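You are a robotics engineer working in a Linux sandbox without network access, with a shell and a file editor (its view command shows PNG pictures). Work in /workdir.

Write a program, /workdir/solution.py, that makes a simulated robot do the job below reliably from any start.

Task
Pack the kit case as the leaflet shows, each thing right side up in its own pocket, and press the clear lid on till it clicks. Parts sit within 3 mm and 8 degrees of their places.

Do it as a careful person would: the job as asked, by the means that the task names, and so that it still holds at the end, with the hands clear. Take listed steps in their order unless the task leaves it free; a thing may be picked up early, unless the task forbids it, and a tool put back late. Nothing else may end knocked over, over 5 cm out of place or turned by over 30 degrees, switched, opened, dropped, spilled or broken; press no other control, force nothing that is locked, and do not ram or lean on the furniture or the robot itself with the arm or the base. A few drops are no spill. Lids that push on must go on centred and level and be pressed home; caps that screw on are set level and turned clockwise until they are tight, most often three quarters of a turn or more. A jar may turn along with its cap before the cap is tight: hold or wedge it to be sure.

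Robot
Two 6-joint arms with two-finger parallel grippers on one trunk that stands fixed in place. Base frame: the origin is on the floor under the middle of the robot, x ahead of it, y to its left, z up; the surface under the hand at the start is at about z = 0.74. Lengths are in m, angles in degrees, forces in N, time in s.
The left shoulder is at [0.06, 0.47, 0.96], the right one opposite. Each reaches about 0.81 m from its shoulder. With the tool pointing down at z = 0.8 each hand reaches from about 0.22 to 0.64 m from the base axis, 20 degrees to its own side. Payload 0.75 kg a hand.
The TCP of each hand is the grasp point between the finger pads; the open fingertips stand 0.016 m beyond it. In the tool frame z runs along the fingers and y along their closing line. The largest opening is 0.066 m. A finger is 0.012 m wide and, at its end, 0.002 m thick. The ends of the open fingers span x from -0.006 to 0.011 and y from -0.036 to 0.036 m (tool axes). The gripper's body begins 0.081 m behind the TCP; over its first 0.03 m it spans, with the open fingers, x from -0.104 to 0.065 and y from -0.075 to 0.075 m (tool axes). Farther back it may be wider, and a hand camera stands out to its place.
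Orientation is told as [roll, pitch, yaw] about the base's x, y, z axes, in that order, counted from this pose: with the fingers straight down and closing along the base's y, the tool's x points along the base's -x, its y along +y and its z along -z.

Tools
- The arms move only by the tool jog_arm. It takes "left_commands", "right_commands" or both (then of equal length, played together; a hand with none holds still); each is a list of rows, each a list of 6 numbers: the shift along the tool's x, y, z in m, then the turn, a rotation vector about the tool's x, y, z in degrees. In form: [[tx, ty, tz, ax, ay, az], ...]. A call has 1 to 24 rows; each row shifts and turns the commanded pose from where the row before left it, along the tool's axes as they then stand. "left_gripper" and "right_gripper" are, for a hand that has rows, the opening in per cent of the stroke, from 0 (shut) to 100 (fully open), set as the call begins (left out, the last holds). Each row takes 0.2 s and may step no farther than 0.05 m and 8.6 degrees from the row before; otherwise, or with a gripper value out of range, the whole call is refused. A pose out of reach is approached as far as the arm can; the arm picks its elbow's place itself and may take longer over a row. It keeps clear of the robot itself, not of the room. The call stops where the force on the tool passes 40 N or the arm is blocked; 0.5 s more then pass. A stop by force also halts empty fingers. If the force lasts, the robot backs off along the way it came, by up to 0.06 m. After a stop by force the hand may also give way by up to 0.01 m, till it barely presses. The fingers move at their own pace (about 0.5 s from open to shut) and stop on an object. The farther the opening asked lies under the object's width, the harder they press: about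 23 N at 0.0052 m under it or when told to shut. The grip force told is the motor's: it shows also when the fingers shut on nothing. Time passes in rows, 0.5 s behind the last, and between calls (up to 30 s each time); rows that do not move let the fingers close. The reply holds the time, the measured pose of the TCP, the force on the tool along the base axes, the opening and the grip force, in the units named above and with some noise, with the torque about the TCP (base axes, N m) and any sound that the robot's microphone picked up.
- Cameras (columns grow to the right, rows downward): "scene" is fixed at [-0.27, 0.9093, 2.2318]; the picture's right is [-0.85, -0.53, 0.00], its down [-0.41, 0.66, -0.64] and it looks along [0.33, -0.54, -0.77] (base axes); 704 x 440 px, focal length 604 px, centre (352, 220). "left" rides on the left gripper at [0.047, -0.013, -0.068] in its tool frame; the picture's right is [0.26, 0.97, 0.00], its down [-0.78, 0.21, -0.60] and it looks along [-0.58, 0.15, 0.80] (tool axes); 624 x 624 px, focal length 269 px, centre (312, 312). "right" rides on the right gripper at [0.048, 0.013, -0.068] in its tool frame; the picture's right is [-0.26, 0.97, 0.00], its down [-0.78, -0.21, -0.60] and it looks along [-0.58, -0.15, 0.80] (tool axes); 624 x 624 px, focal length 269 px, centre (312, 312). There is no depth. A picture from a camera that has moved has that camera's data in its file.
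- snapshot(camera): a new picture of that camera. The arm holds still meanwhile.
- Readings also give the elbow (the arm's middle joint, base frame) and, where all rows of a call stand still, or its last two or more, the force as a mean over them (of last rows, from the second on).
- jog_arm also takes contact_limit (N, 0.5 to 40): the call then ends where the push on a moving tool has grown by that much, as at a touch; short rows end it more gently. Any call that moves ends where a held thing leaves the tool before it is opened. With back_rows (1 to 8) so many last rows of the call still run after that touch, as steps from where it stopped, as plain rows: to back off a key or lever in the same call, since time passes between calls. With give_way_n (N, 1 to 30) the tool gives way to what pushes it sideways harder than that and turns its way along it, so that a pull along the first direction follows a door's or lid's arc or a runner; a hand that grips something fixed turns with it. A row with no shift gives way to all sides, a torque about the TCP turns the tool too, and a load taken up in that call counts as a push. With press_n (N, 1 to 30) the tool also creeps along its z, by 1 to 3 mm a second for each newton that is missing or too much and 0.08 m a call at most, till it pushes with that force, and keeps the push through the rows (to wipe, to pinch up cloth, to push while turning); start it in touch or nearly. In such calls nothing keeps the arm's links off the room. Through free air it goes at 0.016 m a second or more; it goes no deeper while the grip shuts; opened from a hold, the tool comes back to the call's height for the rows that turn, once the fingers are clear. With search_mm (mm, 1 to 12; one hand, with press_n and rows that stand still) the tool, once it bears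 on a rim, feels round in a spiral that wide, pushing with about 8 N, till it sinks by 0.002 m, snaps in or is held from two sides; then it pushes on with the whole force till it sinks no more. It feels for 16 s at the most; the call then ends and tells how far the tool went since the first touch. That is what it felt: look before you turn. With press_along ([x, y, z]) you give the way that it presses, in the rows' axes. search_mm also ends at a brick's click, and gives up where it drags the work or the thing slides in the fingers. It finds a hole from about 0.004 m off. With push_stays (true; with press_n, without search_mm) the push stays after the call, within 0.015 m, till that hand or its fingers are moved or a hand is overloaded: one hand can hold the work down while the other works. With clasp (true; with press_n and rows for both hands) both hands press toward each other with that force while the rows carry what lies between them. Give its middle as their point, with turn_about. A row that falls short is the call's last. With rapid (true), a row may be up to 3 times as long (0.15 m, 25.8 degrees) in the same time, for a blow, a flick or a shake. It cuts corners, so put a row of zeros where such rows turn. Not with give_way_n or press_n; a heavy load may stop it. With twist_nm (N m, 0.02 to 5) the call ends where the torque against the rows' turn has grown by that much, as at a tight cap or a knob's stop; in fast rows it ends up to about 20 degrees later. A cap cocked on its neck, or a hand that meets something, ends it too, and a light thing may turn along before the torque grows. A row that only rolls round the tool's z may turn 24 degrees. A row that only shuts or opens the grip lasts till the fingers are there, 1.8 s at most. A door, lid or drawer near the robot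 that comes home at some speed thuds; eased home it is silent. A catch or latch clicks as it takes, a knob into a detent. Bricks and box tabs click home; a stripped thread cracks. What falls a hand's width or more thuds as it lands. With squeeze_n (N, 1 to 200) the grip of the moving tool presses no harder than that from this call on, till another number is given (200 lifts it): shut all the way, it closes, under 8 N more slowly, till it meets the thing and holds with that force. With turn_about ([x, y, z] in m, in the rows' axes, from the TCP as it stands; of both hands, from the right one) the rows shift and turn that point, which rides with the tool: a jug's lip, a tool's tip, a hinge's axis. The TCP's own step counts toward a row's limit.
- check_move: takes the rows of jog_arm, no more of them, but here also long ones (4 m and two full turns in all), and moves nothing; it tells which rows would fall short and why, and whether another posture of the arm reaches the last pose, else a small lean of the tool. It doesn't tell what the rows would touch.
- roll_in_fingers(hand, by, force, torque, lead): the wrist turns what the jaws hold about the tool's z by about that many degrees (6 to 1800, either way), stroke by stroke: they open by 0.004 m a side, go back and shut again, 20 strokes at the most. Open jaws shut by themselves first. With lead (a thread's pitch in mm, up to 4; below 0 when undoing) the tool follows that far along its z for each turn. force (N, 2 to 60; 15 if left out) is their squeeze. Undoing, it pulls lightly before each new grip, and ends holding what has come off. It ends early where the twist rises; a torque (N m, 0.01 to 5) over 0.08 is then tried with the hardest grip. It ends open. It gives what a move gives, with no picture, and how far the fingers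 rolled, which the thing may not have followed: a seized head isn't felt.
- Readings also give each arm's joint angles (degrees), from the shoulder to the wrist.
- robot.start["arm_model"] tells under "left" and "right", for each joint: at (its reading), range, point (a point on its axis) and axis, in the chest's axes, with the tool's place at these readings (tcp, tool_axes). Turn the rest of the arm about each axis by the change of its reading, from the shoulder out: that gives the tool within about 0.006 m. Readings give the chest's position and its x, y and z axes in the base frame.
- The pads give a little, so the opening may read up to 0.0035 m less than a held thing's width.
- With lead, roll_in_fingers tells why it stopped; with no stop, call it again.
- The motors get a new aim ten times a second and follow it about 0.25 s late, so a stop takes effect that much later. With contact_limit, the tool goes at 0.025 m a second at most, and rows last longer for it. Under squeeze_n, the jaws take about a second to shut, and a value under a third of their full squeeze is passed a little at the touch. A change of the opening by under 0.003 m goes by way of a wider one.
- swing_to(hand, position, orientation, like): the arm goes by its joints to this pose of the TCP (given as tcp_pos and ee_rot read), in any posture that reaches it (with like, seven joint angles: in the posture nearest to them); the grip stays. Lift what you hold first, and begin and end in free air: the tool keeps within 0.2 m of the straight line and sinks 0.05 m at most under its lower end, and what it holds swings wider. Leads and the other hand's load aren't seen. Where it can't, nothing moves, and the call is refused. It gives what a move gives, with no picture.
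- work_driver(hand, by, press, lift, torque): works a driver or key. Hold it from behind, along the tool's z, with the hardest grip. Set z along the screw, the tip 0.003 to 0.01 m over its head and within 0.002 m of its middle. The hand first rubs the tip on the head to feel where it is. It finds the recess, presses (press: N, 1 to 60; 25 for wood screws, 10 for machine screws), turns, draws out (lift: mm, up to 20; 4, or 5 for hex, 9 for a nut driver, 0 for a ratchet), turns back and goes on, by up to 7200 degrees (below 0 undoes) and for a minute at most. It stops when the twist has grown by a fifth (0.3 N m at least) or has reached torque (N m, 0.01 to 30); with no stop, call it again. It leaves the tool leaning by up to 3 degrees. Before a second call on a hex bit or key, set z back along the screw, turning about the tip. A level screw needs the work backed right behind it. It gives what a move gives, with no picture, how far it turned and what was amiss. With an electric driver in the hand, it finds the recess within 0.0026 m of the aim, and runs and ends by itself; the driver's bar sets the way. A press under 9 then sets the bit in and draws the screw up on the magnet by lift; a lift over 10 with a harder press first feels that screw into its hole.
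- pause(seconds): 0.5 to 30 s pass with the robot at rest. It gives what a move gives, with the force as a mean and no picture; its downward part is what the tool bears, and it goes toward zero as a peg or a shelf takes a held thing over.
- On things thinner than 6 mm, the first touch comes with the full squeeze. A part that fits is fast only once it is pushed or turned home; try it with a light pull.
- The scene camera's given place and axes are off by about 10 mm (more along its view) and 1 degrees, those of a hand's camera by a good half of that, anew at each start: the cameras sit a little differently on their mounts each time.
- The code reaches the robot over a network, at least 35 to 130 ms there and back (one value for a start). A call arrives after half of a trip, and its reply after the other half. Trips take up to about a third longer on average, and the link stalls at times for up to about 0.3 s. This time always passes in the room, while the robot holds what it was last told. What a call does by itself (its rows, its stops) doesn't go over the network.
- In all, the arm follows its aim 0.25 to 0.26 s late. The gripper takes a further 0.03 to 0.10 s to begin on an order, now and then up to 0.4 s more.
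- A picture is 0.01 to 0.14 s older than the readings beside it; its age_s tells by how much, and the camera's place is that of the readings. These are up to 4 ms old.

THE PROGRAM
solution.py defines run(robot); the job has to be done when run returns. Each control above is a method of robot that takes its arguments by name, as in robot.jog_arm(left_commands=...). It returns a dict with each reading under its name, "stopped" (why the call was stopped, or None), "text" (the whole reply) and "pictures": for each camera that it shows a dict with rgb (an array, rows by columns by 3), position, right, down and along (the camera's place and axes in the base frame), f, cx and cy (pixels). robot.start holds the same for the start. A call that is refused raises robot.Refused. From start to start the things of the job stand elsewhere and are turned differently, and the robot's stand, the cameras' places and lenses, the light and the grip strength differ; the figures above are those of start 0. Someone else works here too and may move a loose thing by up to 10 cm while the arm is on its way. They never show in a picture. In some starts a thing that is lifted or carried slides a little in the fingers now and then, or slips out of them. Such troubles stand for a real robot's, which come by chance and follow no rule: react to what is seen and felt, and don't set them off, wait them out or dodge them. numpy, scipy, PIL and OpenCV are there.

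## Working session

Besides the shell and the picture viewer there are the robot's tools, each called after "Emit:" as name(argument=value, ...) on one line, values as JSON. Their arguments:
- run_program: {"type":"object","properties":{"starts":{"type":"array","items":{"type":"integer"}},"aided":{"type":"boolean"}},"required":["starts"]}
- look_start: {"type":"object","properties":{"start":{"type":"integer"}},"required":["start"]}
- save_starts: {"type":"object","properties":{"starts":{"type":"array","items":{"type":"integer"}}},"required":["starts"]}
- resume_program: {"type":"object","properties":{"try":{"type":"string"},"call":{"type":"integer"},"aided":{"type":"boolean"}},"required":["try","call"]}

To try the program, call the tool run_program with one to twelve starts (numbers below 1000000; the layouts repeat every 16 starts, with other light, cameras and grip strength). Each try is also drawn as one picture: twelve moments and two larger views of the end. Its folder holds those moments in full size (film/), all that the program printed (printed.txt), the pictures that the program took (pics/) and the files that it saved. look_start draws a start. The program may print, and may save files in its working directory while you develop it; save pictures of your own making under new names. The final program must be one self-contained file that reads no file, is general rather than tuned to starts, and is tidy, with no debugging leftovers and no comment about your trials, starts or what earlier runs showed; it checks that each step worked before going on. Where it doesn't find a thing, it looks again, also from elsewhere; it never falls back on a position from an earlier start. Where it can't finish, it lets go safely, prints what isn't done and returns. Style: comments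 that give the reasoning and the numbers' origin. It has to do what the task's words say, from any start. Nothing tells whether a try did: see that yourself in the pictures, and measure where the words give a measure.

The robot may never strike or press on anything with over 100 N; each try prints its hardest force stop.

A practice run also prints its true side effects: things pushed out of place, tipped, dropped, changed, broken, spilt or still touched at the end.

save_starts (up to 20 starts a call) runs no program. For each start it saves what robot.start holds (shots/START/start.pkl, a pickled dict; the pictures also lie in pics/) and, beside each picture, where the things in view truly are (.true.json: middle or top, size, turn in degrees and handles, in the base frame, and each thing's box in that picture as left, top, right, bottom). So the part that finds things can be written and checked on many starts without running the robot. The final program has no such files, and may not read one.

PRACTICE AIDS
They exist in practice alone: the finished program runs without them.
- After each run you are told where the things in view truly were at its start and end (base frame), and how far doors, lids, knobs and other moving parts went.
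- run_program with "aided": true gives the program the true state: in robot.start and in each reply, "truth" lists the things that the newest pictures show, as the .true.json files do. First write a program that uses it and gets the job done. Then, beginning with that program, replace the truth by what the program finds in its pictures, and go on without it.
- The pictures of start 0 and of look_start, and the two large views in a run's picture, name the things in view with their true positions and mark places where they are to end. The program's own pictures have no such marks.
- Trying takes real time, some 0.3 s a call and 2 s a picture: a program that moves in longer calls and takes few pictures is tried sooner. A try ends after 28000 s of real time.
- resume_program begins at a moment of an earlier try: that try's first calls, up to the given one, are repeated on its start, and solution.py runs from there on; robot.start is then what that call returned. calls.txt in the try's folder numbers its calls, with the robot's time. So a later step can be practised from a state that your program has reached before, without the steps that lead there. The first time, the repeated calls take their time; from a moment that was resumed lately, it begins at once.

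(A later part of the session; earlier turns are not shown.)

View /tmp/a.png

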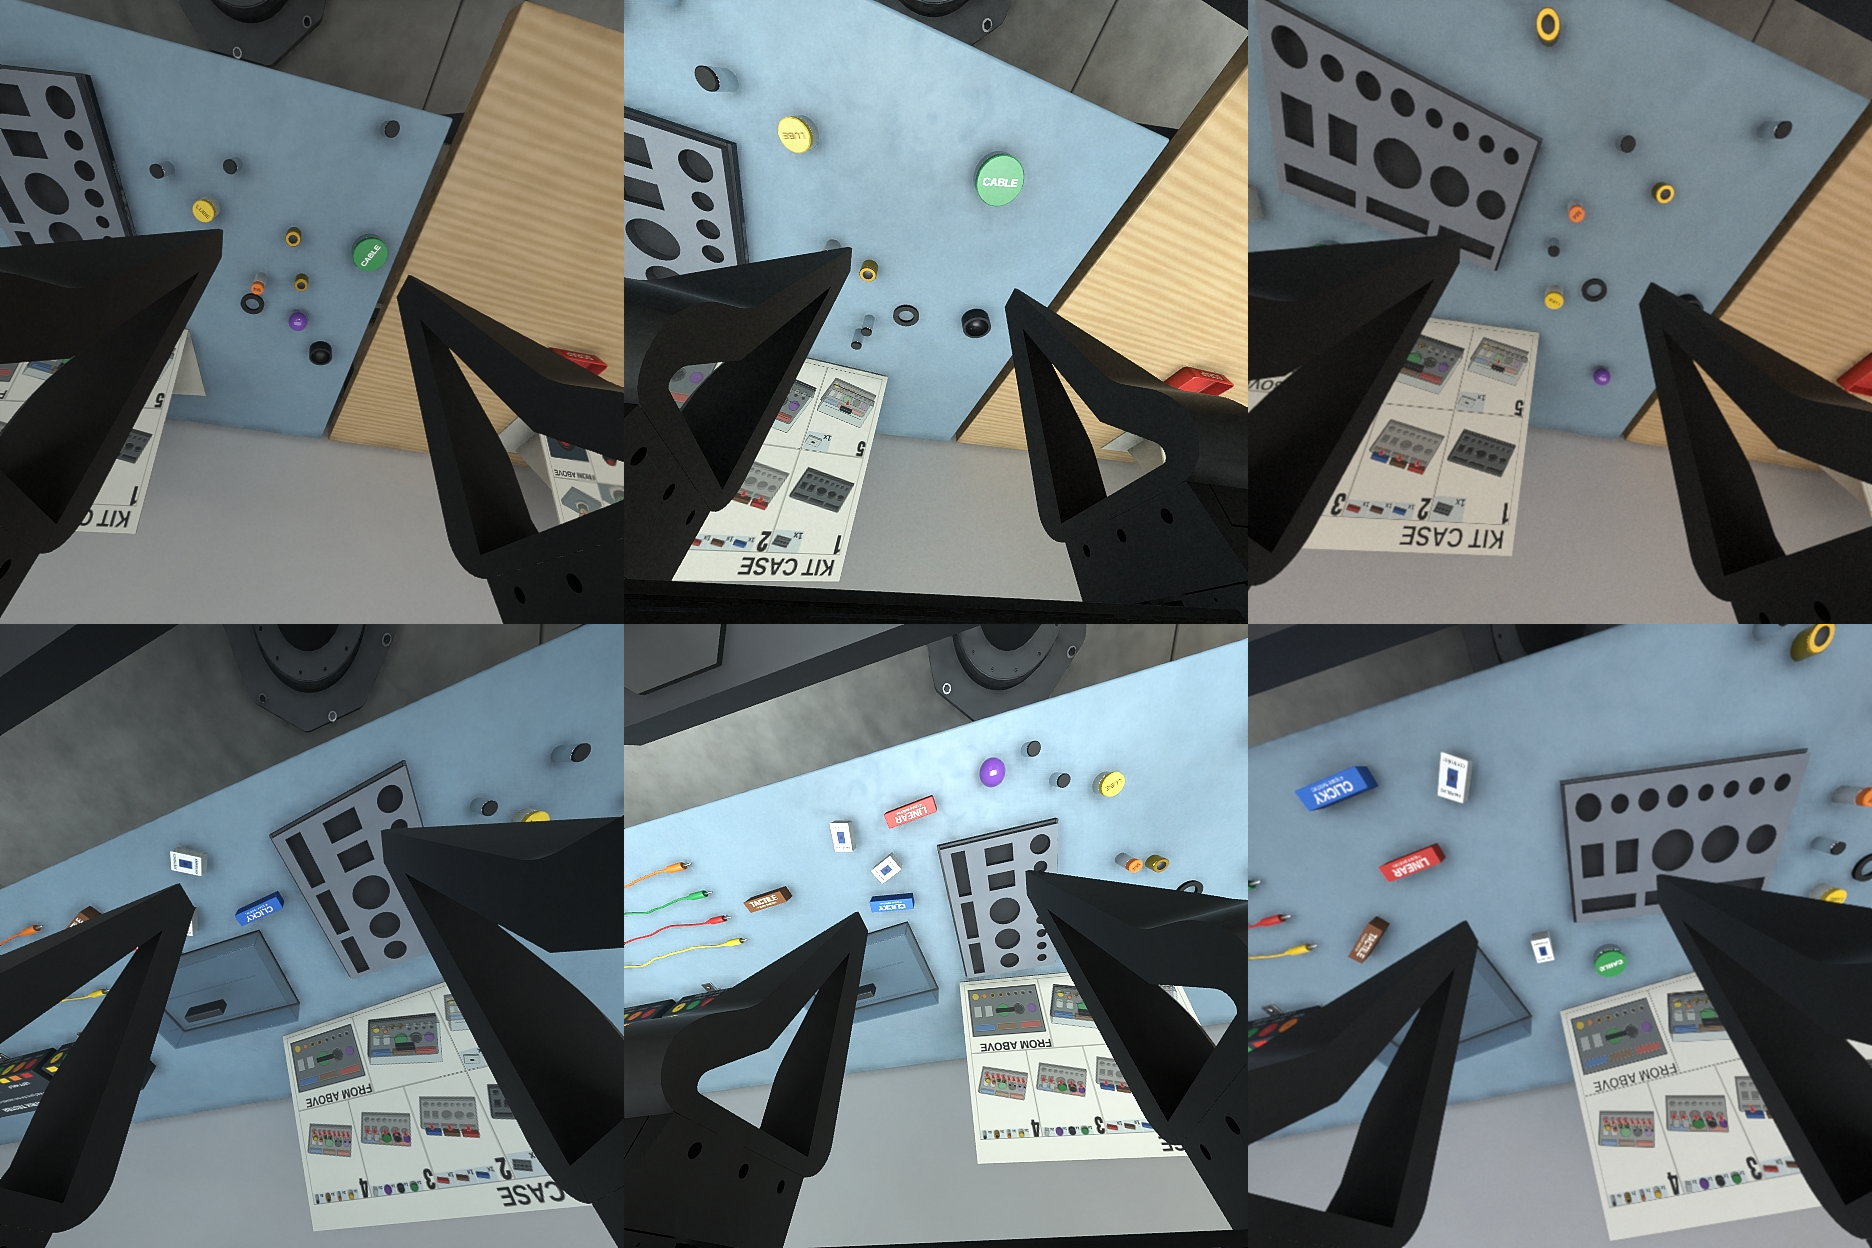

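```bash
cd /workdir; cat > /tmp/m.py <<'E'
import pickle, numpy as np
from scipy.spatial.transform import Rotation as Rot
np.set_printoptions(precision=4,suppress=True,linewidth=200)
R0=np.diag([-1.,1,-1])
for i in range(16):
    s=pickle.load(open(f'/workdir/shots/{i}/start.pkl','rb'))
    for h in ['left','right']:
        R=Rot.from_euler('xyz',s[h+'_ee_rot'],degrees=True).as_matrix()@R0
        p=s['pictures'][h]
        print(i,h,R.T@(p['position']-s[h+'_tcp_pos']),R.T@p['right'],R.T@p['down'],R.T@p['along'], np.abs(R-np.array(s['arm_model'][h]['tool_axes']).T).max().round(4))
E
python3 /tmp/m.py
```

```text
0 left [ 0.0475 -0.0127 -0.0679] [0.2551 0.9669 0.0016] [-0.7761  0.2057 -0.5962] [-0.5767  0.1508  0.8028] 0.0003
0 right [ 0.0475  0.0128 -0.0677] [-0.2573  0.9664  0.0011] [-0.7755 -0.2057 -0.597 ] [-0.5766 -0.1545  0.8023] 0.0006
1 left [ 0.048  -0.0125 -0.0682] [ 0.2565  0.9665 -0.0007] [-0.7762  0.2056 -0.596 ] [-0.5758  0.1535  0.803 ] 0.0006
1 right [ 0.0477  0.0131 -0.0674] [-0.2542  0.9672 -0.    ] [-0.7767 -0.2042 -0.5958] [-0.5763 -0.1515  0.8031] 0.001
2 left [ 0.0479 -0.0122 -0.0684] [0.2559 0.9668 0.0012] [-0.7748  0.2058 -0.5979] [-0.5782  0.1519  0.8016] 0.0004
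2 right [ 0.0478  0.013  -0.0672] [-0.2565  0.9665  0.0008] [-0.7744 -0.2049 -0.5987] [-0.5784 -0.1541  0.8011] 0.0008
3 left [ 0.0476 -0.0128 -0.0686] [0.2559 0.9667 0.0005] [-0.7767  0.2059 -0.5953] [-0.5756  0.1519  0.8034] 0.0008
3 right [ 0.0477  0.0129 -0.0673] [-0.2555  0.9668  0.0004] [-0.7759 -0.2047 -0.5967] [-0.5768 -0.1528  0.8024] 0.0008
4 left [ 0.0472 -0.0122 -0.0681] [0.2549 0.967  0.001 ] [-0.7754  0.205  -0.5974] [-0.5778  0.1515  0.802 ] 0.0006
4 right [ 0.048   0.0123 -0.0667] [-0.2554  0.9668  0.0002] [-0.7753 -0.2046 -0.5975] [-0.5776 -0.1527  0.8019] 0.0011
5 left [ 0.0477 -0.0122 -0.0676] [0.2564 0.9666 0.0018] [-0.7753  0.2068 -0.5968] [-0.5772  0.1516  0.8024] 0.0009
5 right [ 0.047   0.0126 -0.0671] [-0.2567  0.9665  0.0017] [-0.776  -0.2052 -0.5965] [-0.576  -0.1545  0.8027] 0.0006
6 left [ 0.0475 -0.0131 -0.0682] [0.2562 0.9665 0.0019] [-0.7757  0.2068 -0.5962] [-0.5767  0.1513  0.8028] 0.0005
6 right [ 0.0478  0.0129 -0.0674] [-0.2565  0.9665  0.0011] [-0.7758 -0.2052 -0.5967] [-0.5764 -0.1539  0.8025] 0.0007
7 left [ 0.047  -0.0127 -0.0679] [0.2573 0.9663 0.002 ] [-0.7743  0.2074 -0.5978] [-0.5781  0.1523  0.8016] 0.0007
7 right [ 0.0477  0.0123 -0.0675] [-0.2556  0.9668  0.0009] [-0.7748 -0.2042 -0.5983] [-0.5784 -0.1536  0.8013] 0.0002
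8 left [ 0.0474 -0.0131 -0.0684] [ 0.2561  0.9667 -0.0003] [-0.7754  0.2053 -0.5973] [-0.5772  0.1531  0.8021] 0.0007
8 right [ 0.0478  0.0124 -0.0673] [-0.2567  0.9665 -0.0011] [-0.7752 -0.2066 -0.5971] [-0.5772 -0.1524  0.8022] 0.0008
9 left [ 0.0479 -0.013  -0.0681] [0.2547 0.967  0.0012] [-0.7759  0.205  -0.5968] [-0.5774  0.151   0.8024] 0.0006
9 right [ 0.0472  0.0128 -0.0676] [-0.2579  0.9662  0.0013] [-0.7759 -0.2063 -0.5961] [-0.5757 -0.1548  0.8029] 0.0008
10 left [ 0.0471 -0.0122 -0.068 ] [ 0.2543  0.967  -0.001 ] [-0.7761  0.2034 -0.597 ] [-0.5772  0.1525  0.8022] 0.0005
10 right [ 0.048   0.0121 -0.067 ] [-0.257   0.9664 -0.0011] [-0.7754 -0.207  -0.5967] [-0.5768 -0.1525  0.8025] 0.0006
11 left [ 0.0471 -0.0128 -0.0683] [ 0.255   0.9669 -0.0022] [-0.776   0.2032 -0.5972] [-0.577   0.1539  0.8021] 0.0007
11 right [ 0.0477  0.0125 -0.067 ] [-0.2569  0.9664 -0.0029] [-0.7753 -0.2079 -0.5964] [-0.5771 -0.151   0.8026] 0.0007
12 left [ 0.0477 -0.0123 -0.0683] [0.2555 0.9668 0.0004] [-0.7765  0.2055 -0.5957] [-0.576   0.1519  0.8032] 0.0008
12 right [ 0.0478  0.0127 -0.0667] [-0.2554  0.9669  0.0016] [-0.7762 -0.204  -0.5967] [-0.5765 -0.1535  0.8025] 0.0006
13 left [ 0.0476 -0.0122 -0.0683] [ 0.2552  0.9669 -0.0015] [-0.7761  0.2039 -0.5968] [-0.5768  0.1535  0.8023] 0.0008
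13 right [ 0.0469  0.0127 -0.0675] [-0.2564  0.9666 -0.0015] [-0.7756 -0.2068 -0.5963] [-0.5767 -0.1517  0.8027] 0.0006
14 left [ 0.0473 -0.0129 -0.0682] [0.2564 0.9666 0.0017] [-0.7749  0.2066 -0.5973] [-0.5779  0.1518  0.802 ] 0.0006
14 right [ 0.0478  0.0127 -0.0674] [-0.2556  0.9668  0.0011] [-0.775  -0.2042 -0.5982] [-0.578  -0.1536  0.8014] 0.0003
15 left [ 0.0471 -0.0125 -0.0682] [ 0.2543  0.9671 -0.0009] [-0.7762  0.2035 -0.5967] [-0.5768  0.1524  0.8025] 0.0007
15 right [ 0.0476  0.0124 -0.0677] [-0.2568  0.9665  0.001 ] [-0.7763 -0.2056 -0.596 ] [-0.5759 -0.1539  0.803 ] 0.0007
```

```bash
mkdir -p /workdir/dev; cd /workdir; cat > solution.py <<'E'
import numpy as np, pickle, time
from scipy.spatial.transform import Rotation as Rot
np.set_printoptions(precision=4,suppress=True,linewidth=200)
R0=np.diag([-1.,1,-1])
def rot(rpy): return Rot.from_euler('xyz',rpy,degrees=True).as_matrix()@R0
LOG=[]
class A:
    def __init__(s,robot,h):
        s.r=robot;s.h=h;s.last=robot.start
        s.p=np.array(robot.start[h+'_tcp_pos']);s.R=rot(robot.start[h+'_ee_rot'])
    def go(s,p,R,grip=None,hold=2,step=0.04,**k):
        p=np.array(p,float)
        rv=Rot.from_matrix(s.R.T@R).as_rotvec()
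        n=int(max(1,np.ceil(np.linalg.norm(p-s.p)/step),np.ceil(np.degrees(np.linalg.norm(rv))/8)))
        rows=[];Rc=s.R
        for i in range(n):
            rows.append(list(Rc.T@(p-s.p)/n)+list(np.degrees(rv/n)))
            Rc=Rc@Rot.from_rotvec(rv/n).as_matrix()
        rows+=[[0]*6]*hold
        a={s.h+'_commands':rows}
        if grip is not None:a[s.h+'_gripper']=grip
        t=time.time()
        o=s.r.jog_arm(**a,**k)
        s.p=p;s.R=R;s.last=o
        e=np.degrees(Rot.from_matrix(rot(o[s.h+'_ee_rot'])@R.T).as_rotvec())
        print(s.h,'t',o['time'],'cmd',p,'err mm',(np.array(o[s.h+'_tcp_pos'])-p)*1000,'rot',e,'F',o[s.h+'_force'],o['stopped'],list(o['pictures']),round(time.time()-t,2))
        return o
    def snap(s,tag):
        t=time.time()
        o=s.r.snapshot(camera=s.h)
        print('snap',tag,list(o['pictures']),o['time'],o[s.h+'_tcp_pos'],round(time.time()-t,2))
        LOG.append((tag,o))
        return o
def run(robot):
    L=A(robot,'left');Rr=A(robot,'right')
    o=L.go([0.3,0.3,1.0],rot([0,0,0]));print(o['text']);print(o.keys())
    Rr.go([0.35,-0.07,0.95],rot([0,20,0]));o=Rr.snap('case');print(o['text'])
    Rr.go([0.35,-0.07,0.85],rot([0,20,0]));Rr.snap('case2')
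    Rr.go([0.35,-0.07,0.85],rot([0,20,0]),grip=0,hold=4);Rr.snap('case3')
    Rr.go([0.50,-0.12,0.92],rot([0,-20,0]));Rr.snap('leaf')
    Rr.go([0.56,-0.15,0.85],rot([0,-20,0]));Rr.snap('leaf')
    Rr.go([0.56,-0.05,0.85],rot([0,-20,0]));Rr.snap('leaf')
    Rr.go([0.56,0.05,0.85],rot([0,-20,0]));Rr.snap('leaf')
    Rr.go([0.58,0.05,0.94],rot([0,-20,0]));Rr.snap('leaf')
    Rr.go([0.58,-0.05,0.94],rot([0,-20,0]));Rr.snap('leaf')
    Rr.go([0.58,-0.15,0.94],rot([0,-20,0]));Rr.snap('leaf')
    Rr.go([0.42,-0.38,0.92],rot([0,0,0]));Rr.snap('lid')
    pickle.dump(LOG,open('log.pkl','wb'))
E
```

```text
(no output)
```

Emit:
run_program(starts=[0], aided=true)

```text
start 0: the program crashed; ended at 4 s after 3 calls; force stops 0; side effects: none; picture: runs/002_start0/film.png
truly, at the start (base frame, m): kit case middle [0.418, -0.07, 0.751], turned -90.0 degrees; red switch box middle [0.285, -0.137, 0.751], turned 79.0 degrees; brown switch box middle [0.3, -0.511, 0.751], turned 139.0 degrees; blue switch box middle [0.258, -0.433, 0.751], turned -18.0 degrees; white controller pack middle [0.253, -0.218, 0.751], turned 99.0 degrees; white controller pack middle [0.248, -0.316, 0.751], turned 14.0 degrees; purple ball middle [0.453, 0.298, 0.757], turned 108.0 degrees; black ball seat middle [0.568, 0.12, 0.751], turned -10.0 degrees; cable tin middle [0.559, -0.037, 0.752], turned 7.0 degrees; tenting leg middle [0.356, -0.234, 0.757], turned -35.0 degrees; tenting leg middle [0.264, 0.192, 0.757], turned 30.0 degrees; tenting leg middle [0.377, 0.355, 0.757], turned 27.0 degrees; tenting leg middle [0.324, 0.31, 0.757], turned -21.0 degrees; brass knob middle [0.579, 0.031, 0.751], turned 140.0 degrees; brass knob middle [0.398, 0.262, 0.751],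 turned -60.0 degrees; screw vial middle [0.463, 0.148, 0.76], turned 14.0 degrees
truly, at the end (base frame, m): kit case middle [0.418, -0.07, 0.751], turned -90.0 degrees; red switch box middle [0.285, -0.137, 0.751], turned 79.0 degrees; brown switch box middle [0.3, -0.511, 0.751], turned 139.0 degrees; blue switch box middle [0.258, -0.433, 0.751], turned -18.0 degrees; white controller pack middle [0.253, -0.218, 0.751], turned 99.0 degrees; white controller pack middle [0.248, -0.316, 0.751], turned 14.0 degrees; purple ball middle [0.453, 0.298, 0.757], turned 108.0 degrees; black ball seat middle [0.568, 0.12, 0.751], turned -10.0 degrees; cable tin middle [0.559, -0.037, 0.752], turned 7.0 degrees; tenting leg middle [0.356, -0.234, 0.757], turned -35.0 degrees; tenting leg middle [0.264, 0.192, 0.757], turned 30.0 degrees; tenting leg middle [0.377, 0.355, 0.757], turned 27.0 degrees; tenting leg middle [0.324, 0.31, 0.757], turned -21.0 degrees; brass knob middle [0.579, 0.031, 0.751], turned 140.0 degrees; brass knob middle [0.398, 0.262, 0.751], turned -60.0 degrees; screw vial middle [0.463, 0.148, 0.76], turned 14.0 degrees
left t 2.0 cmd [0.3 0.3 1. ] err mm [ 1.  -2.6 -1.8] rot [ 0.2     0.8    -0.0014] F [11.7, -10.2, 3.2] None [] 1.08
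time: 2.0
left_tcp_pos: [0.301, 0.2974, 0.9982]
left_ee_rot: [0.2, 0.8, 0.0]
left_force: [11.7, -10.2, 3.2]
left_mean force: [11.08, -8.93, 3.66]
left_torque: [0.27, 0.24, 0.03]
left_finger_gap: 0.0661
left_grasp_force: 0.2
left_joint angles: [35.4, -9.9, 0.0, 113.0, 0.3, 77.8, 35.3]
left_elbow: [0.066, 0.4659, 1.2659]
right_tcp_pos: [0.3266, -0.1366, 1.0386]
right_ee_rot: [-0.6, 0.4, 0.1]
right_force: [-0.8, -0.2, 0.3]
right_mean force: [-0.48, 0.13, -0.31]
right_torque: [0.02, -0.12, -0.01]
right_finger_gap: 0.0661
right_grasp_force: 0.0
right_joint angles: [51.4, 13.8, 0.0, 76.0, 0.0, 91.0, 51.3]
right_elbow: [0.1411, -0.369, 1.2372]
left joints allow a turn about the tool's z of: [210.0, -140.0]
chest position: [0.0002, 0.0, 0.9598]
chest axes: [[1.0, 0.0, 0.0], [0.0, 1.0, 0.0], [0.0, 0.0, 1.0]]
dict_keys(['stopped', 'text', 'time', 'left_tcp_pos', 'left_ee_rot', 'left_force', 'left_mean force', 'left_torque', 'left_finger_gap', 'left_grasp_force', 'left_joint angles', 'left_elbow', 'right_tcp_pos', 'right_ee_rot', 'right_force', 'right_mean force', 'right_torque', 'right_finger_gap', 'right_grasp_force', 'right_joint angles', 'right_elbow', "left joints allow a turn about the tool's z of", 'chest position', 'chest axes', 'truth', 'pictures'])
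right t 3.5 cmd [ 0.35 -0.07  0.95] err mm [0.2 0.5 2.3] rot [ 0.1874 -0.5003 -0.2676] F [-18.8, -19.3, -6.4] None [] 0.72
Traceback (most recent call last):
  File "solution.py", line 37, in run
    Rr.go([0.35,-0.07,0.95],rot([0,20,0]));o=Rr.snap('case');print(o['text'])
                                             ~~~~~~~^^^^^^^^
  File "solution.py", line 31, in snap
    print('snap',tag,list(o['pictures']),o['time'],o[s.h+'_tcp_pos'],round(time.time()-t,2))
                                         ~^^^^^^^^
KeyError: 'time'
```

```bash
cd /workdir; python3 - <<'E'
s=open('solution.py').read()
s=s.replace("print('snap',tag,list(o['pictures']),o['time'],o[s.h+'_tcp_pos'],round(time.time()-t,2))\n        LOG.append((tag,o))","print('snap',tag,list(o),list(o['pictures']),round(time.time()-t,2))\n        LOG.append((tag,o,s.last))")
s=s.replace(";print(o['text']);print(o.keys())","")
open('solution.py','w').write(s)
E
```

```text
(no output)
```

Emit:
run_program(starts=[0], aided=true)

```text
start 0: the program ran to its end; ended at 20 s after 23 calls; force stops 0; side effects: none; picture: runs/003_start0/film.png
truly, at the start (base frame, m): kit case middle [0.418, -0.07, 0.751], turned -90.0 degrees; red switch box middle [0.285, -0.137, 0.751], turned 79.0 degrees; brown switch box middle [0.3, -0.511, 0.751], turned 139.0 degrees; blue switch box middle [0.258, -0.433, 0.751], turned -18.0 degrees; white controller pack middle [0.253, -0.218, 0.751], turned 99.0 degrees; white controller pack middle [0.248, -0.316, 0.751], turned 14.0 degrees; purple ball middle [0.453, 0.298, 0.757], turned 108.0 degrees; black ball seat middle [0.568, 0.12, 0.751], turned -10.0 degrees; cable tin middle [0.559, -0.037, 0.752], turned 7.0 degrees; tenting leg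 middle [0.356, -0.234, 0.757], turned -35.0 degrees; tenting leg middle [0.264, 0.192, 0.757], turned 30.0 degrees; tenting leg middle [0.377, 0.355, 0.757], turned 27.0 degrees; tenting leg middle [0.324, 0.31, 0.757], turned -21.0 degrees; brass knob middle [0.579, 0.031, 0.751], turned 140.0 degrees; brass knob middle [0.398, 0.262, 0.751], turned -60.0 degrees; screw vial middle [0.463, 0.148, 0.76], turned 14.0 degrees
truly, at the end (base frame, m): kit case middle [0.418, -0.07, 0.751], turned -90.0 degrees; red switch box middle [0.285, -0.137, 0.751], turned 79.0 degrees; brown switch box middle [0.3, -0.511, 0.751], turned 139.0 degrees; blue switch box middle [0.258, -0.433, 0.751], turned -18.0 degrees; white controller pack middle [0.253, -0.218, 0.751], turned 99.0 degrees; white controller pack middle [0.248, -0.316, 0.751], turned 14.0 degrees; purple ball middle [0.453, 0.298, 0.757], turned 108.0 degrees; black ball seat middle [0.568, 0.12, 0.751], turned -10.0 degrees; cable tin middle [0.559, -0.037, 0.752], turned 7.0 degrees; tenting leg middle [0.356, -0.234, 0.757], turned -35.0 degrees; tenting leg middle [0.264, 0.192, 0.757], turned 30.0 degrees; tenting leg middle [0.377, 0.355, 0.757], turned 27.0 degrees; tenting leg middle [0.324, 0.31, 0.757], turned -21.0 degrees; brass knob middle [0.579, 0.031, 0.751], turned 140.0 degrees; brass knob middle [0.398, 0.262, 0.751], turned -60.0 degrees; screw vial middle [0.463, 0.148, 0.76], turned 14.0 degrees
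left t 2.0 cmd [0.3 0.3 1. ] err mm [ 0.8 -2.6 -2.2] rot [ 0.2     0.8    -0.0014] F [11.7, -10.2, 3.3] None [] 1.07
right t 3.5 cmd [ 0.35 -0.07  0.95] err mm [0.2 0.6 2.9] rot [ 0.0932 -0.5002 -0.2338] F [-18.9, -19.4, -6.4] None [] 0.92
snap case ['stopped', 'text', 'taken', 'truth', 'pictures'] ['right'] 0.86
taken
right t 5.1 cmd [ 0.35 -0.07  0.85] err mm [2.8 2.4 8.5] rot [ 0.5657 -0.6995 -0.1018] F [3.8, 3.6, 5.7] None [] 1.04
snap case2 ['stopped', 'text', 'taken', 'truth', 'pictures'] ['right'] 0.82
right t 7.1 cmd [ 0.35 -0.07  0.85] err mm [2.5 2.  5. ] rot [ 0.3765 -0.5    -0.1352] F [0.3, 0.5, 2.5] None [] 1.15
snap case3 ['stopped', 'text', 'taken', 'truth', 'pictures'] ['right'] 0.64
right t 9.1 cmd [ 0.5  -0.12  0.92] err mm [ -3.1   1.9 -16. ] rot [-0.9507  1.4958  0.1703] F [18.6, 17.3, 0.0] None [] 0.86
snap leaf ['stopped', 'text', 'taken', 'truth', 'pictures'] ['right'] 0.72
right t 10.7 cmd [ 0.56 -0.15  0.85] err mm [-3.5  2.7  2.4] rot [ 0.0946  0.4999 -0.0662] F [-19.2, -13.6, 0.6] None [] 1.42
snap leaf ['stopped', 'text', 'taken', 'truth', 'pictures'] ['right'] 0.78
right t 11.9 cmd [ 0.56 -0.05  0.85] err mm [ 1.3 -5.3  1.8] rot [ 0.0948  0.2998 -0.266 ] F [-9.3, -9.9, 1.4] None [] 0.84
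snap leaf ['stopped', 'text', 'taken', 'truth', 'pictures'] ['right'] 0.59
right t 12.7 cmd [0.56 0.05 0.85] err mm [   0.8 -103.2    2.2] rot [ 0.1882  0.0997 -0.1318] F [-5.0, -5.6, 1.8] None [] 0.56
snap leaf ['stopped', 'text', 'taken', 'truth', 'pictures'] ['right'] 0.57
right t 13.5 cmd [0.58 0.05 0.94] err mm [ -19.8 -103.8  -83.9] rot [ 0.1883  0.0995 -0.2318] F [-4.1, -3.9, 2.2] None [] 0.46
snap leaf ['stopped', 'text', 'taken', 'truth', 'pictures'] ['right'] 0.52
right t 15.3 cmd [ 0.58 -0.05  0.94] err mm [ -25.9 -101.9 -106.6] rot [-0.5651  1.4005 -0.2983] F [21.5, 17.8, -2.9] None [] 0.78
snap leaf ['stopped', 'text', 'taken', 'truth', 'pictures'] ['right'] 0.57
right t 16.9 cmd [ 0.58 -0.15  0.94] err mm [ -25.4 -102.2 -102.4] rot [-0.1863  1.4003 -0.2661] F [19.2, 10.2, -4.2] None [] 0.71
snap leaf ['stopped', 'text', 'taken', 'truth', 'pictures'] ['right'] 0.7
right t 19.5 cmd [ 0.42 -0.38  0.92] err mm [-20.5 -99.3 -93.6] rot [1.0996 0.5009 0.0952] F [14.5, 0.0, -6.8] None [] 1.44
snap lid ['stopped', 'text', 'taken', 'truth', 'pictures'] ['right'] 0.83
```

```bash
cd /workdir; ls runs/003_start0 runs/003_start0/pics; cat runs/003_start0/calls.txt | cut -c1-250; python3 -c "
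import pickle
from PIL import Image
L=pickle.load(open('runs/003_start0/log.pkl','rb'))
print(L[6][2]['text'])
print(L[8][2]['text'])
W=Image.new('RGB',(624*3,624*2))
for k,i in enumerate([0,1,2,3,4,10]):
    W.paste(Image.fromarray(L[i][1]['pictures']['right']['rgb']).rotate(180),((k%3)*624,(k//3)*624))
W.save('/tmp/a.png')
for t in L[10][1]['truth']['things'] if isinstance(L[10][1]['truth'],dict) else L[10][1]['truth']: print(t)
"
```

```text
runs/003_start0:
calls.txt
film
film.png
log.pkl
pics
printed.txt
solution.py

runs/003_start0/pics:
000_left.json
000_left.png
000_right.json
000_right.png
000_scene.json
000_scene.png
003_right.json
003_right.png
006_right.json
006_right.png
008_right.json
008_right.png
010_right.json
010_right.png
013_right.json
013_right.png
015_right.json
015_right.png
017_right.json
017_right.png
019_right.json
019_right.png
021_right.json
021_right.png
024_right.json
024_right.png
026_right.json
026_right.png
1 2.0 s jog_arm
2 3.5 s jog_arm
3 3.6 s snapshot
4 5.1 s jog_arm
5 5.2 s snapshot
6 7.1 s jog_arm
7 7.2 s snapshot
8 9.1 s jog_arm
9 9.2 s snapshot
10 10.7 s jog_arm
11 10.8 s snapshot
12 11.9 s jog_arm
13 12.0 s snapshot
14 12.7 s jog_arm
15 12.8 s snapshot
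16 13.5 s jog_arm
17 13.6 s snapshot
18 15.3 s jog_arm
19 15.3 s snapshot
20 16.9 s jog_arm
21 17.0 s snapshot
22 19.5 s jog_arm
23 19.6 s snapshot
time: 12.7
left_tcp_pos: [0.3, 0.2985, 0.9976]
left_ee_rot: [0.1, 0.8, 0.1]
left_force: [6.5, -5.0, -0.3]
left_torque: [0.16, 0.18, 0.03]
left_finger_gap: 0.0661
left_grasp_force: 0.2
left_joint angles: [35.3, -10.2, 0.0, 113.3, 0.4, 77.6, 35.3]
left_elbow: [0.065, 0.467, 1.2659]
right_tcp_pos: [0.5608, -0.0532, 0.8522]
right_ee_rot: [0.2, -19.9, -0.2]
right_force: [-5.0, -5.6, 1.8]
right_torque: [0.17, -0.28, 0.0]
right_finger_gap: 0.0
right_grasp_force: 18.7
right_joint angles: [43.9, 70.1, 0.0, 13.4, -13.6, 82.1, 44.2]
right_elbow: [0.278, -0.2599, 1.0059]
right hand out of reach, approached as far as the arm can: row 1 (row 1: joint 2 at its end (1 is at the shoulder); short by 0.03 m and 0.0 degrees)
right joints allow a turn about the tool's z of: [130.0, -220.0]
chest position: [0.0002, 0.0, 0.9598]
chest axes: [[1.0, 0.0, 0.0], [0.0, 1.0, 0.0], [0.0, 0.0, 1.0]]
time: 15.3
left_tcp_pos: [0.3, 0.2986, 0.9977]
left_ee_rot: [0.1, 0.8, 0.1]
left_force: [5.9, -5.0, 0.5]
left_mean force: [5.87, -4.75, -0.25]
left_torque: [0.19, 0.11, 0.01]
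left_finger_gap: 0.0661
left_grasp_force: 0.0
left_joint angles: [35.3, -10.2, 0.0, 113.4, 0.4, 77.5, 35.3]
left_elbow: [0.0641, 0.4668, 1.2661]
right_tcp_pos: [0.5541, -0.1519, 0.8334]
right_ee_rot: [-0.6, -18.6, -0.1]
right_force: [21.5, 17.8, -2.9]
right_mean force: [20.79, 15.73, -3.64]
right_torque: [-0.19, 0.28, -0.13]
right_finger_gap: 0.0
right_grasp_force: 17.8
right_joint angles: [36.7, 45.5, 0.0, 65.0, -14.0, 55.6, 43.4]
right_elbow: [0.2652, -0.3168, 1.1279]
right joints allow a turn about the tool's z of: [130.0, -210.0]
chest position: [0.0002, 0.0, 0.9598]
chest axes: [[1.0, 0.0, 0.0], [0.0, 1.0, 0.0], [0.0, 0.0, 1.0]]
{'name': 'kit case', 'centre': [0.418, -0.07, 0.751], 'size': [0.268, 0.178, 0.022], 'yaw': -90.0, 'tilt': 0, 'foot_top_z': [0.74, 0.762]}
{'name': 'red switch box', 'centre': [0.285, -0.137, 0.751], 'size': [0.072, 0.02, 0.023], 'yaw': 79.0, 'tilt': 0, 'foot_top_z': [0.74, 0.763]}
{'name': 'brown switch box', 'centre': [0.3, -0.511, 0.751], 'size': [0.072, 0.02, 0.023], 'yaw': 139.0, 'tilt': 0, 'foot_top_z': [0.74, 0.763]}
{'name': 'blue switch box', 'centre': [0.258, -0.433, 0.751], 'size': [0.072, 0.02, 0.023], 'yaw': -18.0, 'tilt': 0, 'foot_top_z': [0.74, 0.763]}
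{'name': 'white controller pack', 'centre': [0.253, -0.218, 0.751], 'size': [0.026, 0.04, 0.023], 'yaw': 99.0, 'tilt': 0, 'foot_top_z': [0.74, 0.763]}
{'name': 'white controller pack', 'centre': [0.248, -0.316, 0.751], 'size': [0.026, 0.04, 0.023], 'yaw': 14.0, 'tilt': 0, 'foot_top_z': [0.74, 0.763]}
{'name': 'purple ball', 'centre': [0.453, 0.298, 0.757], 'size': [0.034, 0.034, 0.034], 'yaw': 108.0, 'tilt': 0, 'foot_top_z': [0.74, 0.774]}
{'name': 'black ball seat', 'centre': [0.568, 0.12, 0.751], 'size': [0.044, 0.044, 0.022], 'yaw': -10.0, 'tilt': 0, 'foot_top_z': [0.74, 0.762]}
{'name': 'cable tin', 'centre': [0.559, -0.037, 0.752], 'size': [0.05, 0.05, 0.024], 'yaw': 7.0, 'tilt': 0, 'foot_top_z': [0.74, 0.764]}
{'name': 'tenting leg', 'centre': [0.356, -0.234, 0.757], 'size': [0.016, 0.016, 0.034], 'yaw': -35.0, 'tilt': 0, 'foot_top_z': [0.74, 0.774]}
{'name': 'tenting leg', 'centre': [0.264, 0.192, 0.757], 'size': [0.016, 0.016, 0.034], 'yaw': 30.0, 'tilt': 0, 'foot_top_z': [0.74, 0.774]}
{'name': 'tenting leg', 'centre': [0.377, 0.355, 0.757], 'size': [0.016, 0.016, 0.034], 'yaw': 27.0, 'tilt': 0, 'foot_top_z': [0.74, 0.774]}
{'name': 'tenting leg', 'centre': [0.324, 0.31, 0.757], 'size': [0.016, 0.016, 0.034], 'yaw': -21.0, 'tilt': 0, 'foot_top_z': [0.74, 0.774]}
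{'name': 'brass knob', 'centre': [0.579, 0.031, 0.751], 'size': [0.022, 0.022, 0.022], 'yaw': 140.0, 'tilt': 0, 'foot_top_z': [0.74, 0.762]}
{'name': 'brass knob', 'centre': [0.398, 0.262, 0.751], 'size': [0.022, 0.022, 0.022], 'yaw': -60.0, 'tilt': 0, 'foot_top_z': [0.74, 0.762]}
{'name': 'screw vial', 'centre': [0.463, 0.148, 0.76], 'size': [0.019, 0.019, 0.04], 'yaw': 14.0, 'tilt': 0, 'foot_top_z': [0.74, 0.78]}
```

View /tmp/a.png

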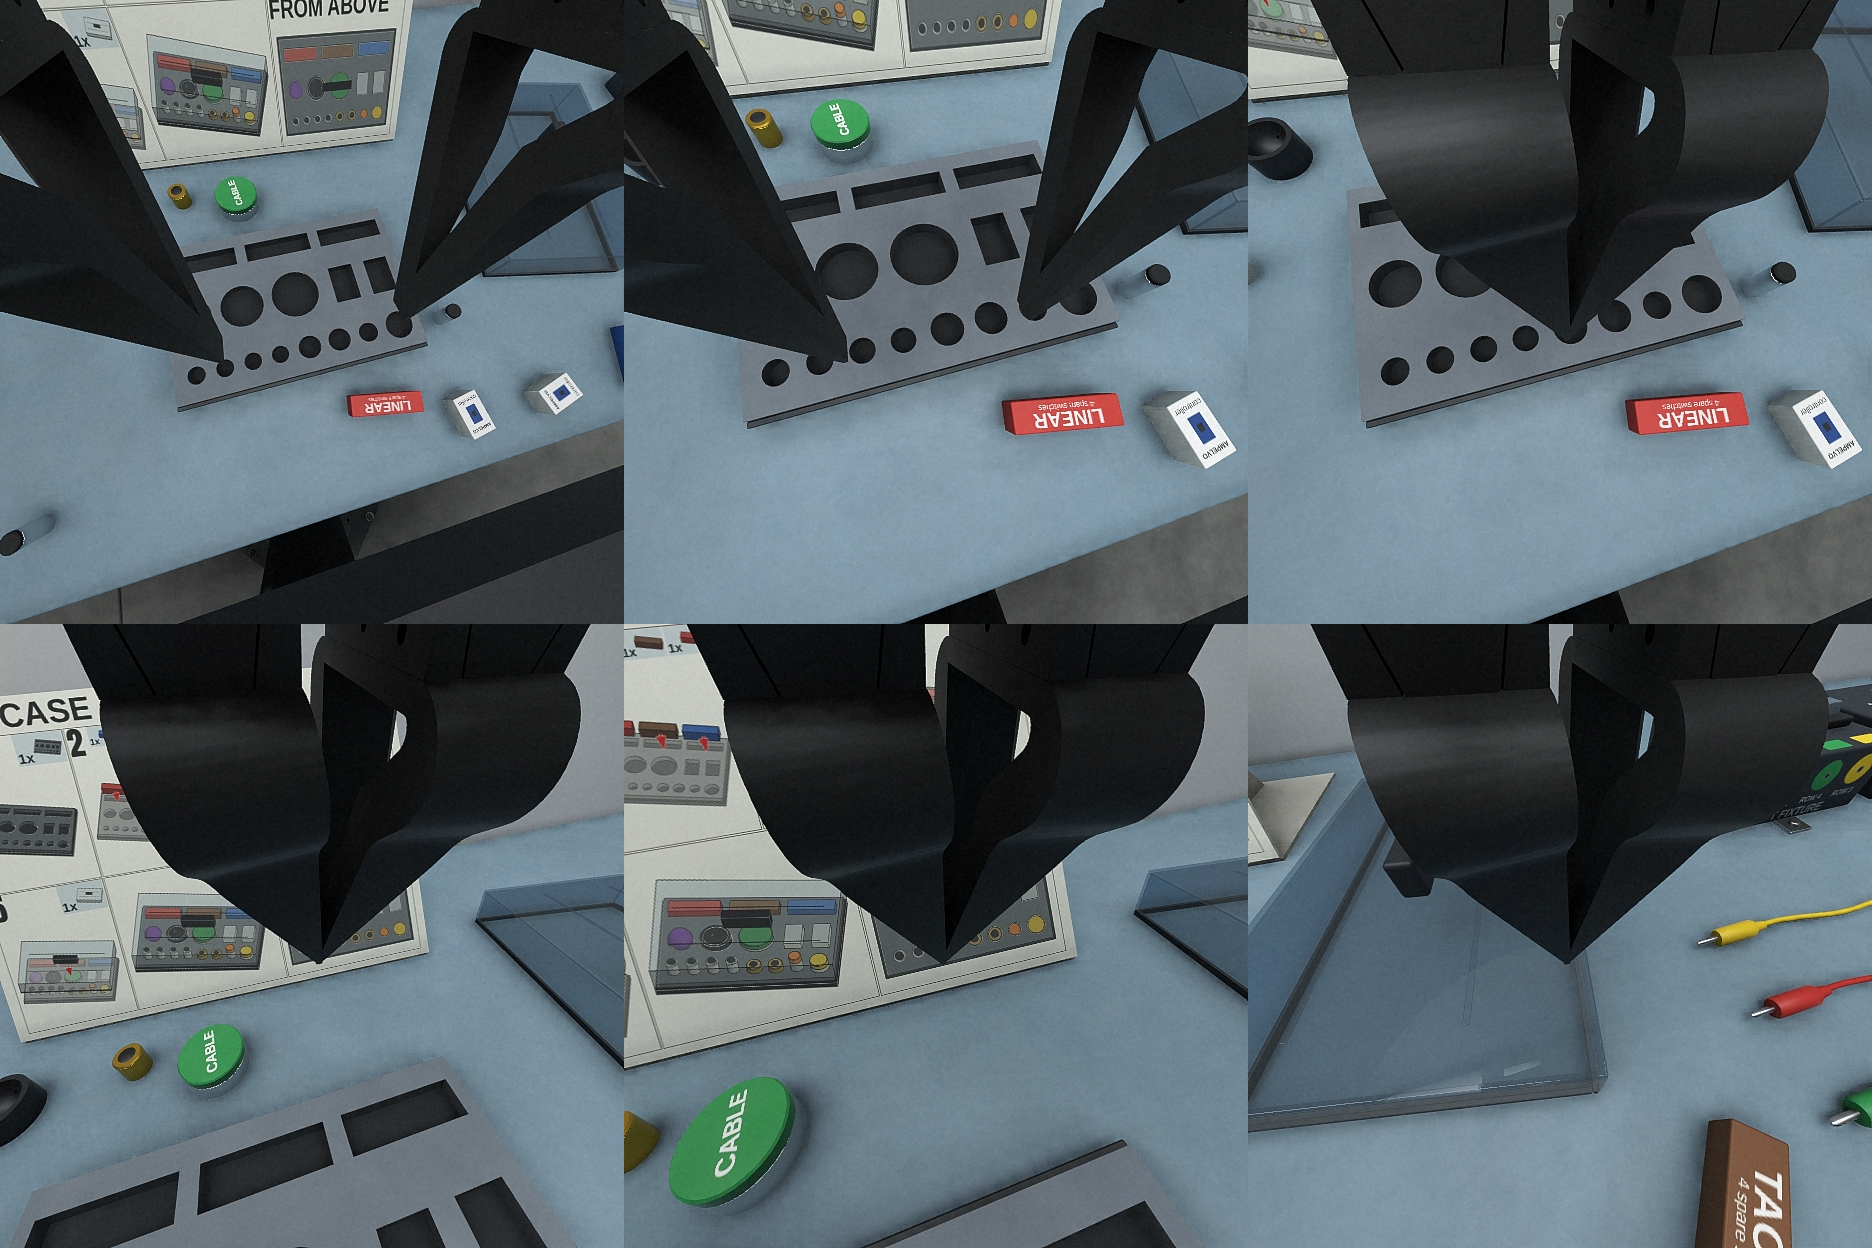

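```bash
cd /workdir; cat > /tmp/m.py <<'E'
import json, numpy as np
for i in range(16):
    T=json.load(open(f'shots/{i}/pics/000_scene.true.json'))['things']
    out=[]
    for t in T:
        c=np.array(t['centre'][:2])
        l=np.linalg.norm(c-[.06,.47]);r=np.linalg.norm(c-[.06,-.47])
        if t['name']=='kit case':
            y=np.radians(t['yaw']);R=np.array([[np.cos(y),-np.sin(y)],[np.sin(y),np.cos(y)]])
            P=[c+R@p for p in [(-.11,-.06),(0,-.06),(.11,-.06),(-.1,0),(0,0),(.1,0),(-.085,.06),(0,.06),(.085,.06)]]
            print(i,'case',c,t['yaw'],' '.join('%d/%d'%(np.linalg.norm(p-[.06,.47])*100,np.linalg.norm(p-[.06,-.47])*100) for p in P))
        else: out.append('%s %d/%d'%(t['name'].split()[-1][:4],l*100,r*100))
    print('    ',', '.join(out))
E
python3 /tmp/m.py
```

```text
0 case [ 0.418 -0.07 ] -90.0 52/59 61/49 71/41 56/61 64/53 73/46 61/64 68/57 75/52
     box 64/40, box 100/24, box 92/20, pack 71/31, pack 80/24, ball 42/86, seat 61/77, tin 71/66, leg 76/37, leg 34/69, leg 33/88, leg 30/82, knob 67/72, knob 39/80, vial 51/73
1 case [0.418 0.03 ] -90.0 44/67 53/58 62/49 49/69 56/61 64/53 54/71 60/65 67/58
     box 82/32, box 70/43, box 51/51, pack 75/34, pack 90/26, ball 52/97, seat 35/79, tin 74/64, leg 42/92, leg 44/84, leg 45/77, leg 38/71, knob 39/62, knob 28/74, vial 54/82
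2 case [ 0.488 -0.063] -173.0 70/71 63/62 57/54 74/67 68/59 63/51 78/63 73/55 69/48
     box 96/38, box 103/32, box 79/46, pack 89/39, pack 81/35, ball 58/94, seat 63/103, tin 42/93, leg 52/66, leg 45/72, leg 62/77, leg 29/85, knob 46/83, knob 51/89, vial 55/84
3 case [ 0.487 -0.122] 1.0 72/42 77/51 84/61 67/47 72/55 79/63 63/53 68/58 73/65
     box 95/40, box 104/37, box 100/38, pack 85/38, pack 79/35, ball 64/98, seat 44/77, tin 35/86, leg 47/85, leg 60/79, leg 69/82, leg 45/67, knob 50/79, knob 72/97, vial 66/86
4 case [ 0.454 -0.071] -8.0 64/45 71/51 78/59 60/50 66/56 74/62 56/56 62/60 69/66
     box 75/34, box 102/32, box 85/50, pack 81/28, pack 89/32, ball 39/77, seat 62/92, tin 38/88, leg 57/69, leg 47/65, leg 50/100, leg 57/85, knob 48/53, knob 40/71, vial 33/78
5 case [ 0.518 -0.197] 179.0 83/65 76/56 69/48 87/62 80/53 75/45 90/58 85/50 81/42
     box 82/31, box 110/35, box 93/40, pack 90/35, pack 92/28, ball 70/37, seat 53/83, tin 41/68, leg 69/75, leg 63/45, leg 65/40, leg 66/74, knob 60/66, knob 72/64, vial 62/62
6 case [ 0.463 -0.073] -83.0 55/59 64/51 74/45 59/63 67/56 76/51 63/66 70/61 77/57
     box 92/29, box 108/34, box 70/35, pack 91/41, pack 83/41, ball 39/78, seat 53/73, tin 43/71, leg 66/77, leg 49/56, leg 62/46, leg 33/78, knob 49/67, knob 70/74, vial 56/90
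7 case [ 0.403 -0.07 ] 4.0 65/40 69/48 74/57 59/46 63/52 69/60 54/52 58/57 63/62
     box 82/41, box 86/55, box 72/35, pack 78/30, pack 99/21, ball 60/85, seat 51/91, tin 60/72, leg 58/41, leg 33/76, leg 38/67, leg 44/56, knob 34/84, knob 45/86, vial 45/75
8 case [ 0.475 -0.044] -88.0 53/63 62/55 72/47 58/66 66/59 74/53 63/69 69/63 76/58
     box 64/42, box 99/29, box 84/61, pack 78/43, pack 85/31, ball 59/80, seat 40/93, tin 70/97, leg 61/87, leg 46/90, leg 69/73, leg 28/80, knob 37/83, knob 47/86, vial 43/82
9 case [0.408 0.038] -97.0 43/69 51/59 60/49 49/70 55/61 62/52 54/71 59/64 65/57
     box 80/34, box 94/37, box 80/24, pack 69/35, pack 77/54, ball 62/105, seat 43/102, tin 73/64, leg 32/78, leg 38/61, leg 20/91, leg 46/80, knob 31/85, knob 35/66, vial 40/78
10 case [ 0.406 -0.126] -92.0 56/54 65/44 75/36 60/56 68/48 77/42 65/59 72/53 79/47
     box 68/35, box 107/30, box 91/32, pack 84/23, pack 95/25, ball 40/74, seat 56/69, tin 77/63, leg 39/84, leg 35/82, leg 54/85, leg 29/83, knob 57/82, knob 44/63, vial 45/58
11 case [ 0.402 -0.098] 175.0 69/62 61/55 55/50 72/57 66/50 60/45 76/52 71/45 66/40
     box 92/27, box 102/21, box 78/39, pack 82/23, pack 93/21, ball 60/78, seat 42/67, tin 58/68, leg 68/92, leg 63/87, leg 49/67, leg 37/67, knob 36/76, knob 59/98, vial 44/74
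12 case [ 0.41  -0.114] -90.0 55/54 65/45 75/38 59/57 68/49 76/43 64/60 71/54 78/49
     box 82/32, box 83/57, box 93/27, pack 75/31, pack 90/21, ball 35/75, seat 31/83, tin 63/90, leg 50/59, leg 27/73, leg 51/72, leg 44/57, knob 41/93, knob 74/69, vial 42/77
13 case [ 0.468 -0.12 ] -90.0 59/57 68/49 78/42 63/60 71/53 80/47 68/63 75/58 82/53
     box 84/36, box 105/26, box 86/62, pack 97/30, pack 104/32, ball 67/99, seat 45/81, tin 43/65, leg 53/60, leg 66/81, leg 34/76, leg 68/75, knob 60/71, knob 75/72, vial 49/55
14 case [ 0.468 -0.02 ] -90.0 51/65 60/56 69/48 56/68 63/60 71/53 61/71 67/64 74/59
     box 79/41, box 90/35, box 73/38, pack 80/28, pack 97/25, ball 71/78, seat 43/71, tin 59/101, leg 61/95, leg 39/76, leg 75/73, leg 41/95, knob 40/90, knob 38/81, vial 56/50
15 case [ 0.41  -0.099] -93.0 54/56 63/47 73/38 58/58 66/51 75/43 63/61 70/55 77/49
     box 91/27, box 105/27, box 83/34, pack 86/23, pack 95/19, ball 50/52, seat 50/83, tin 78/60, leg 60/41, leg 40/88, leg 64/69, leg 45/59, knob 35/68, knob 46/69, vial 33/79
```

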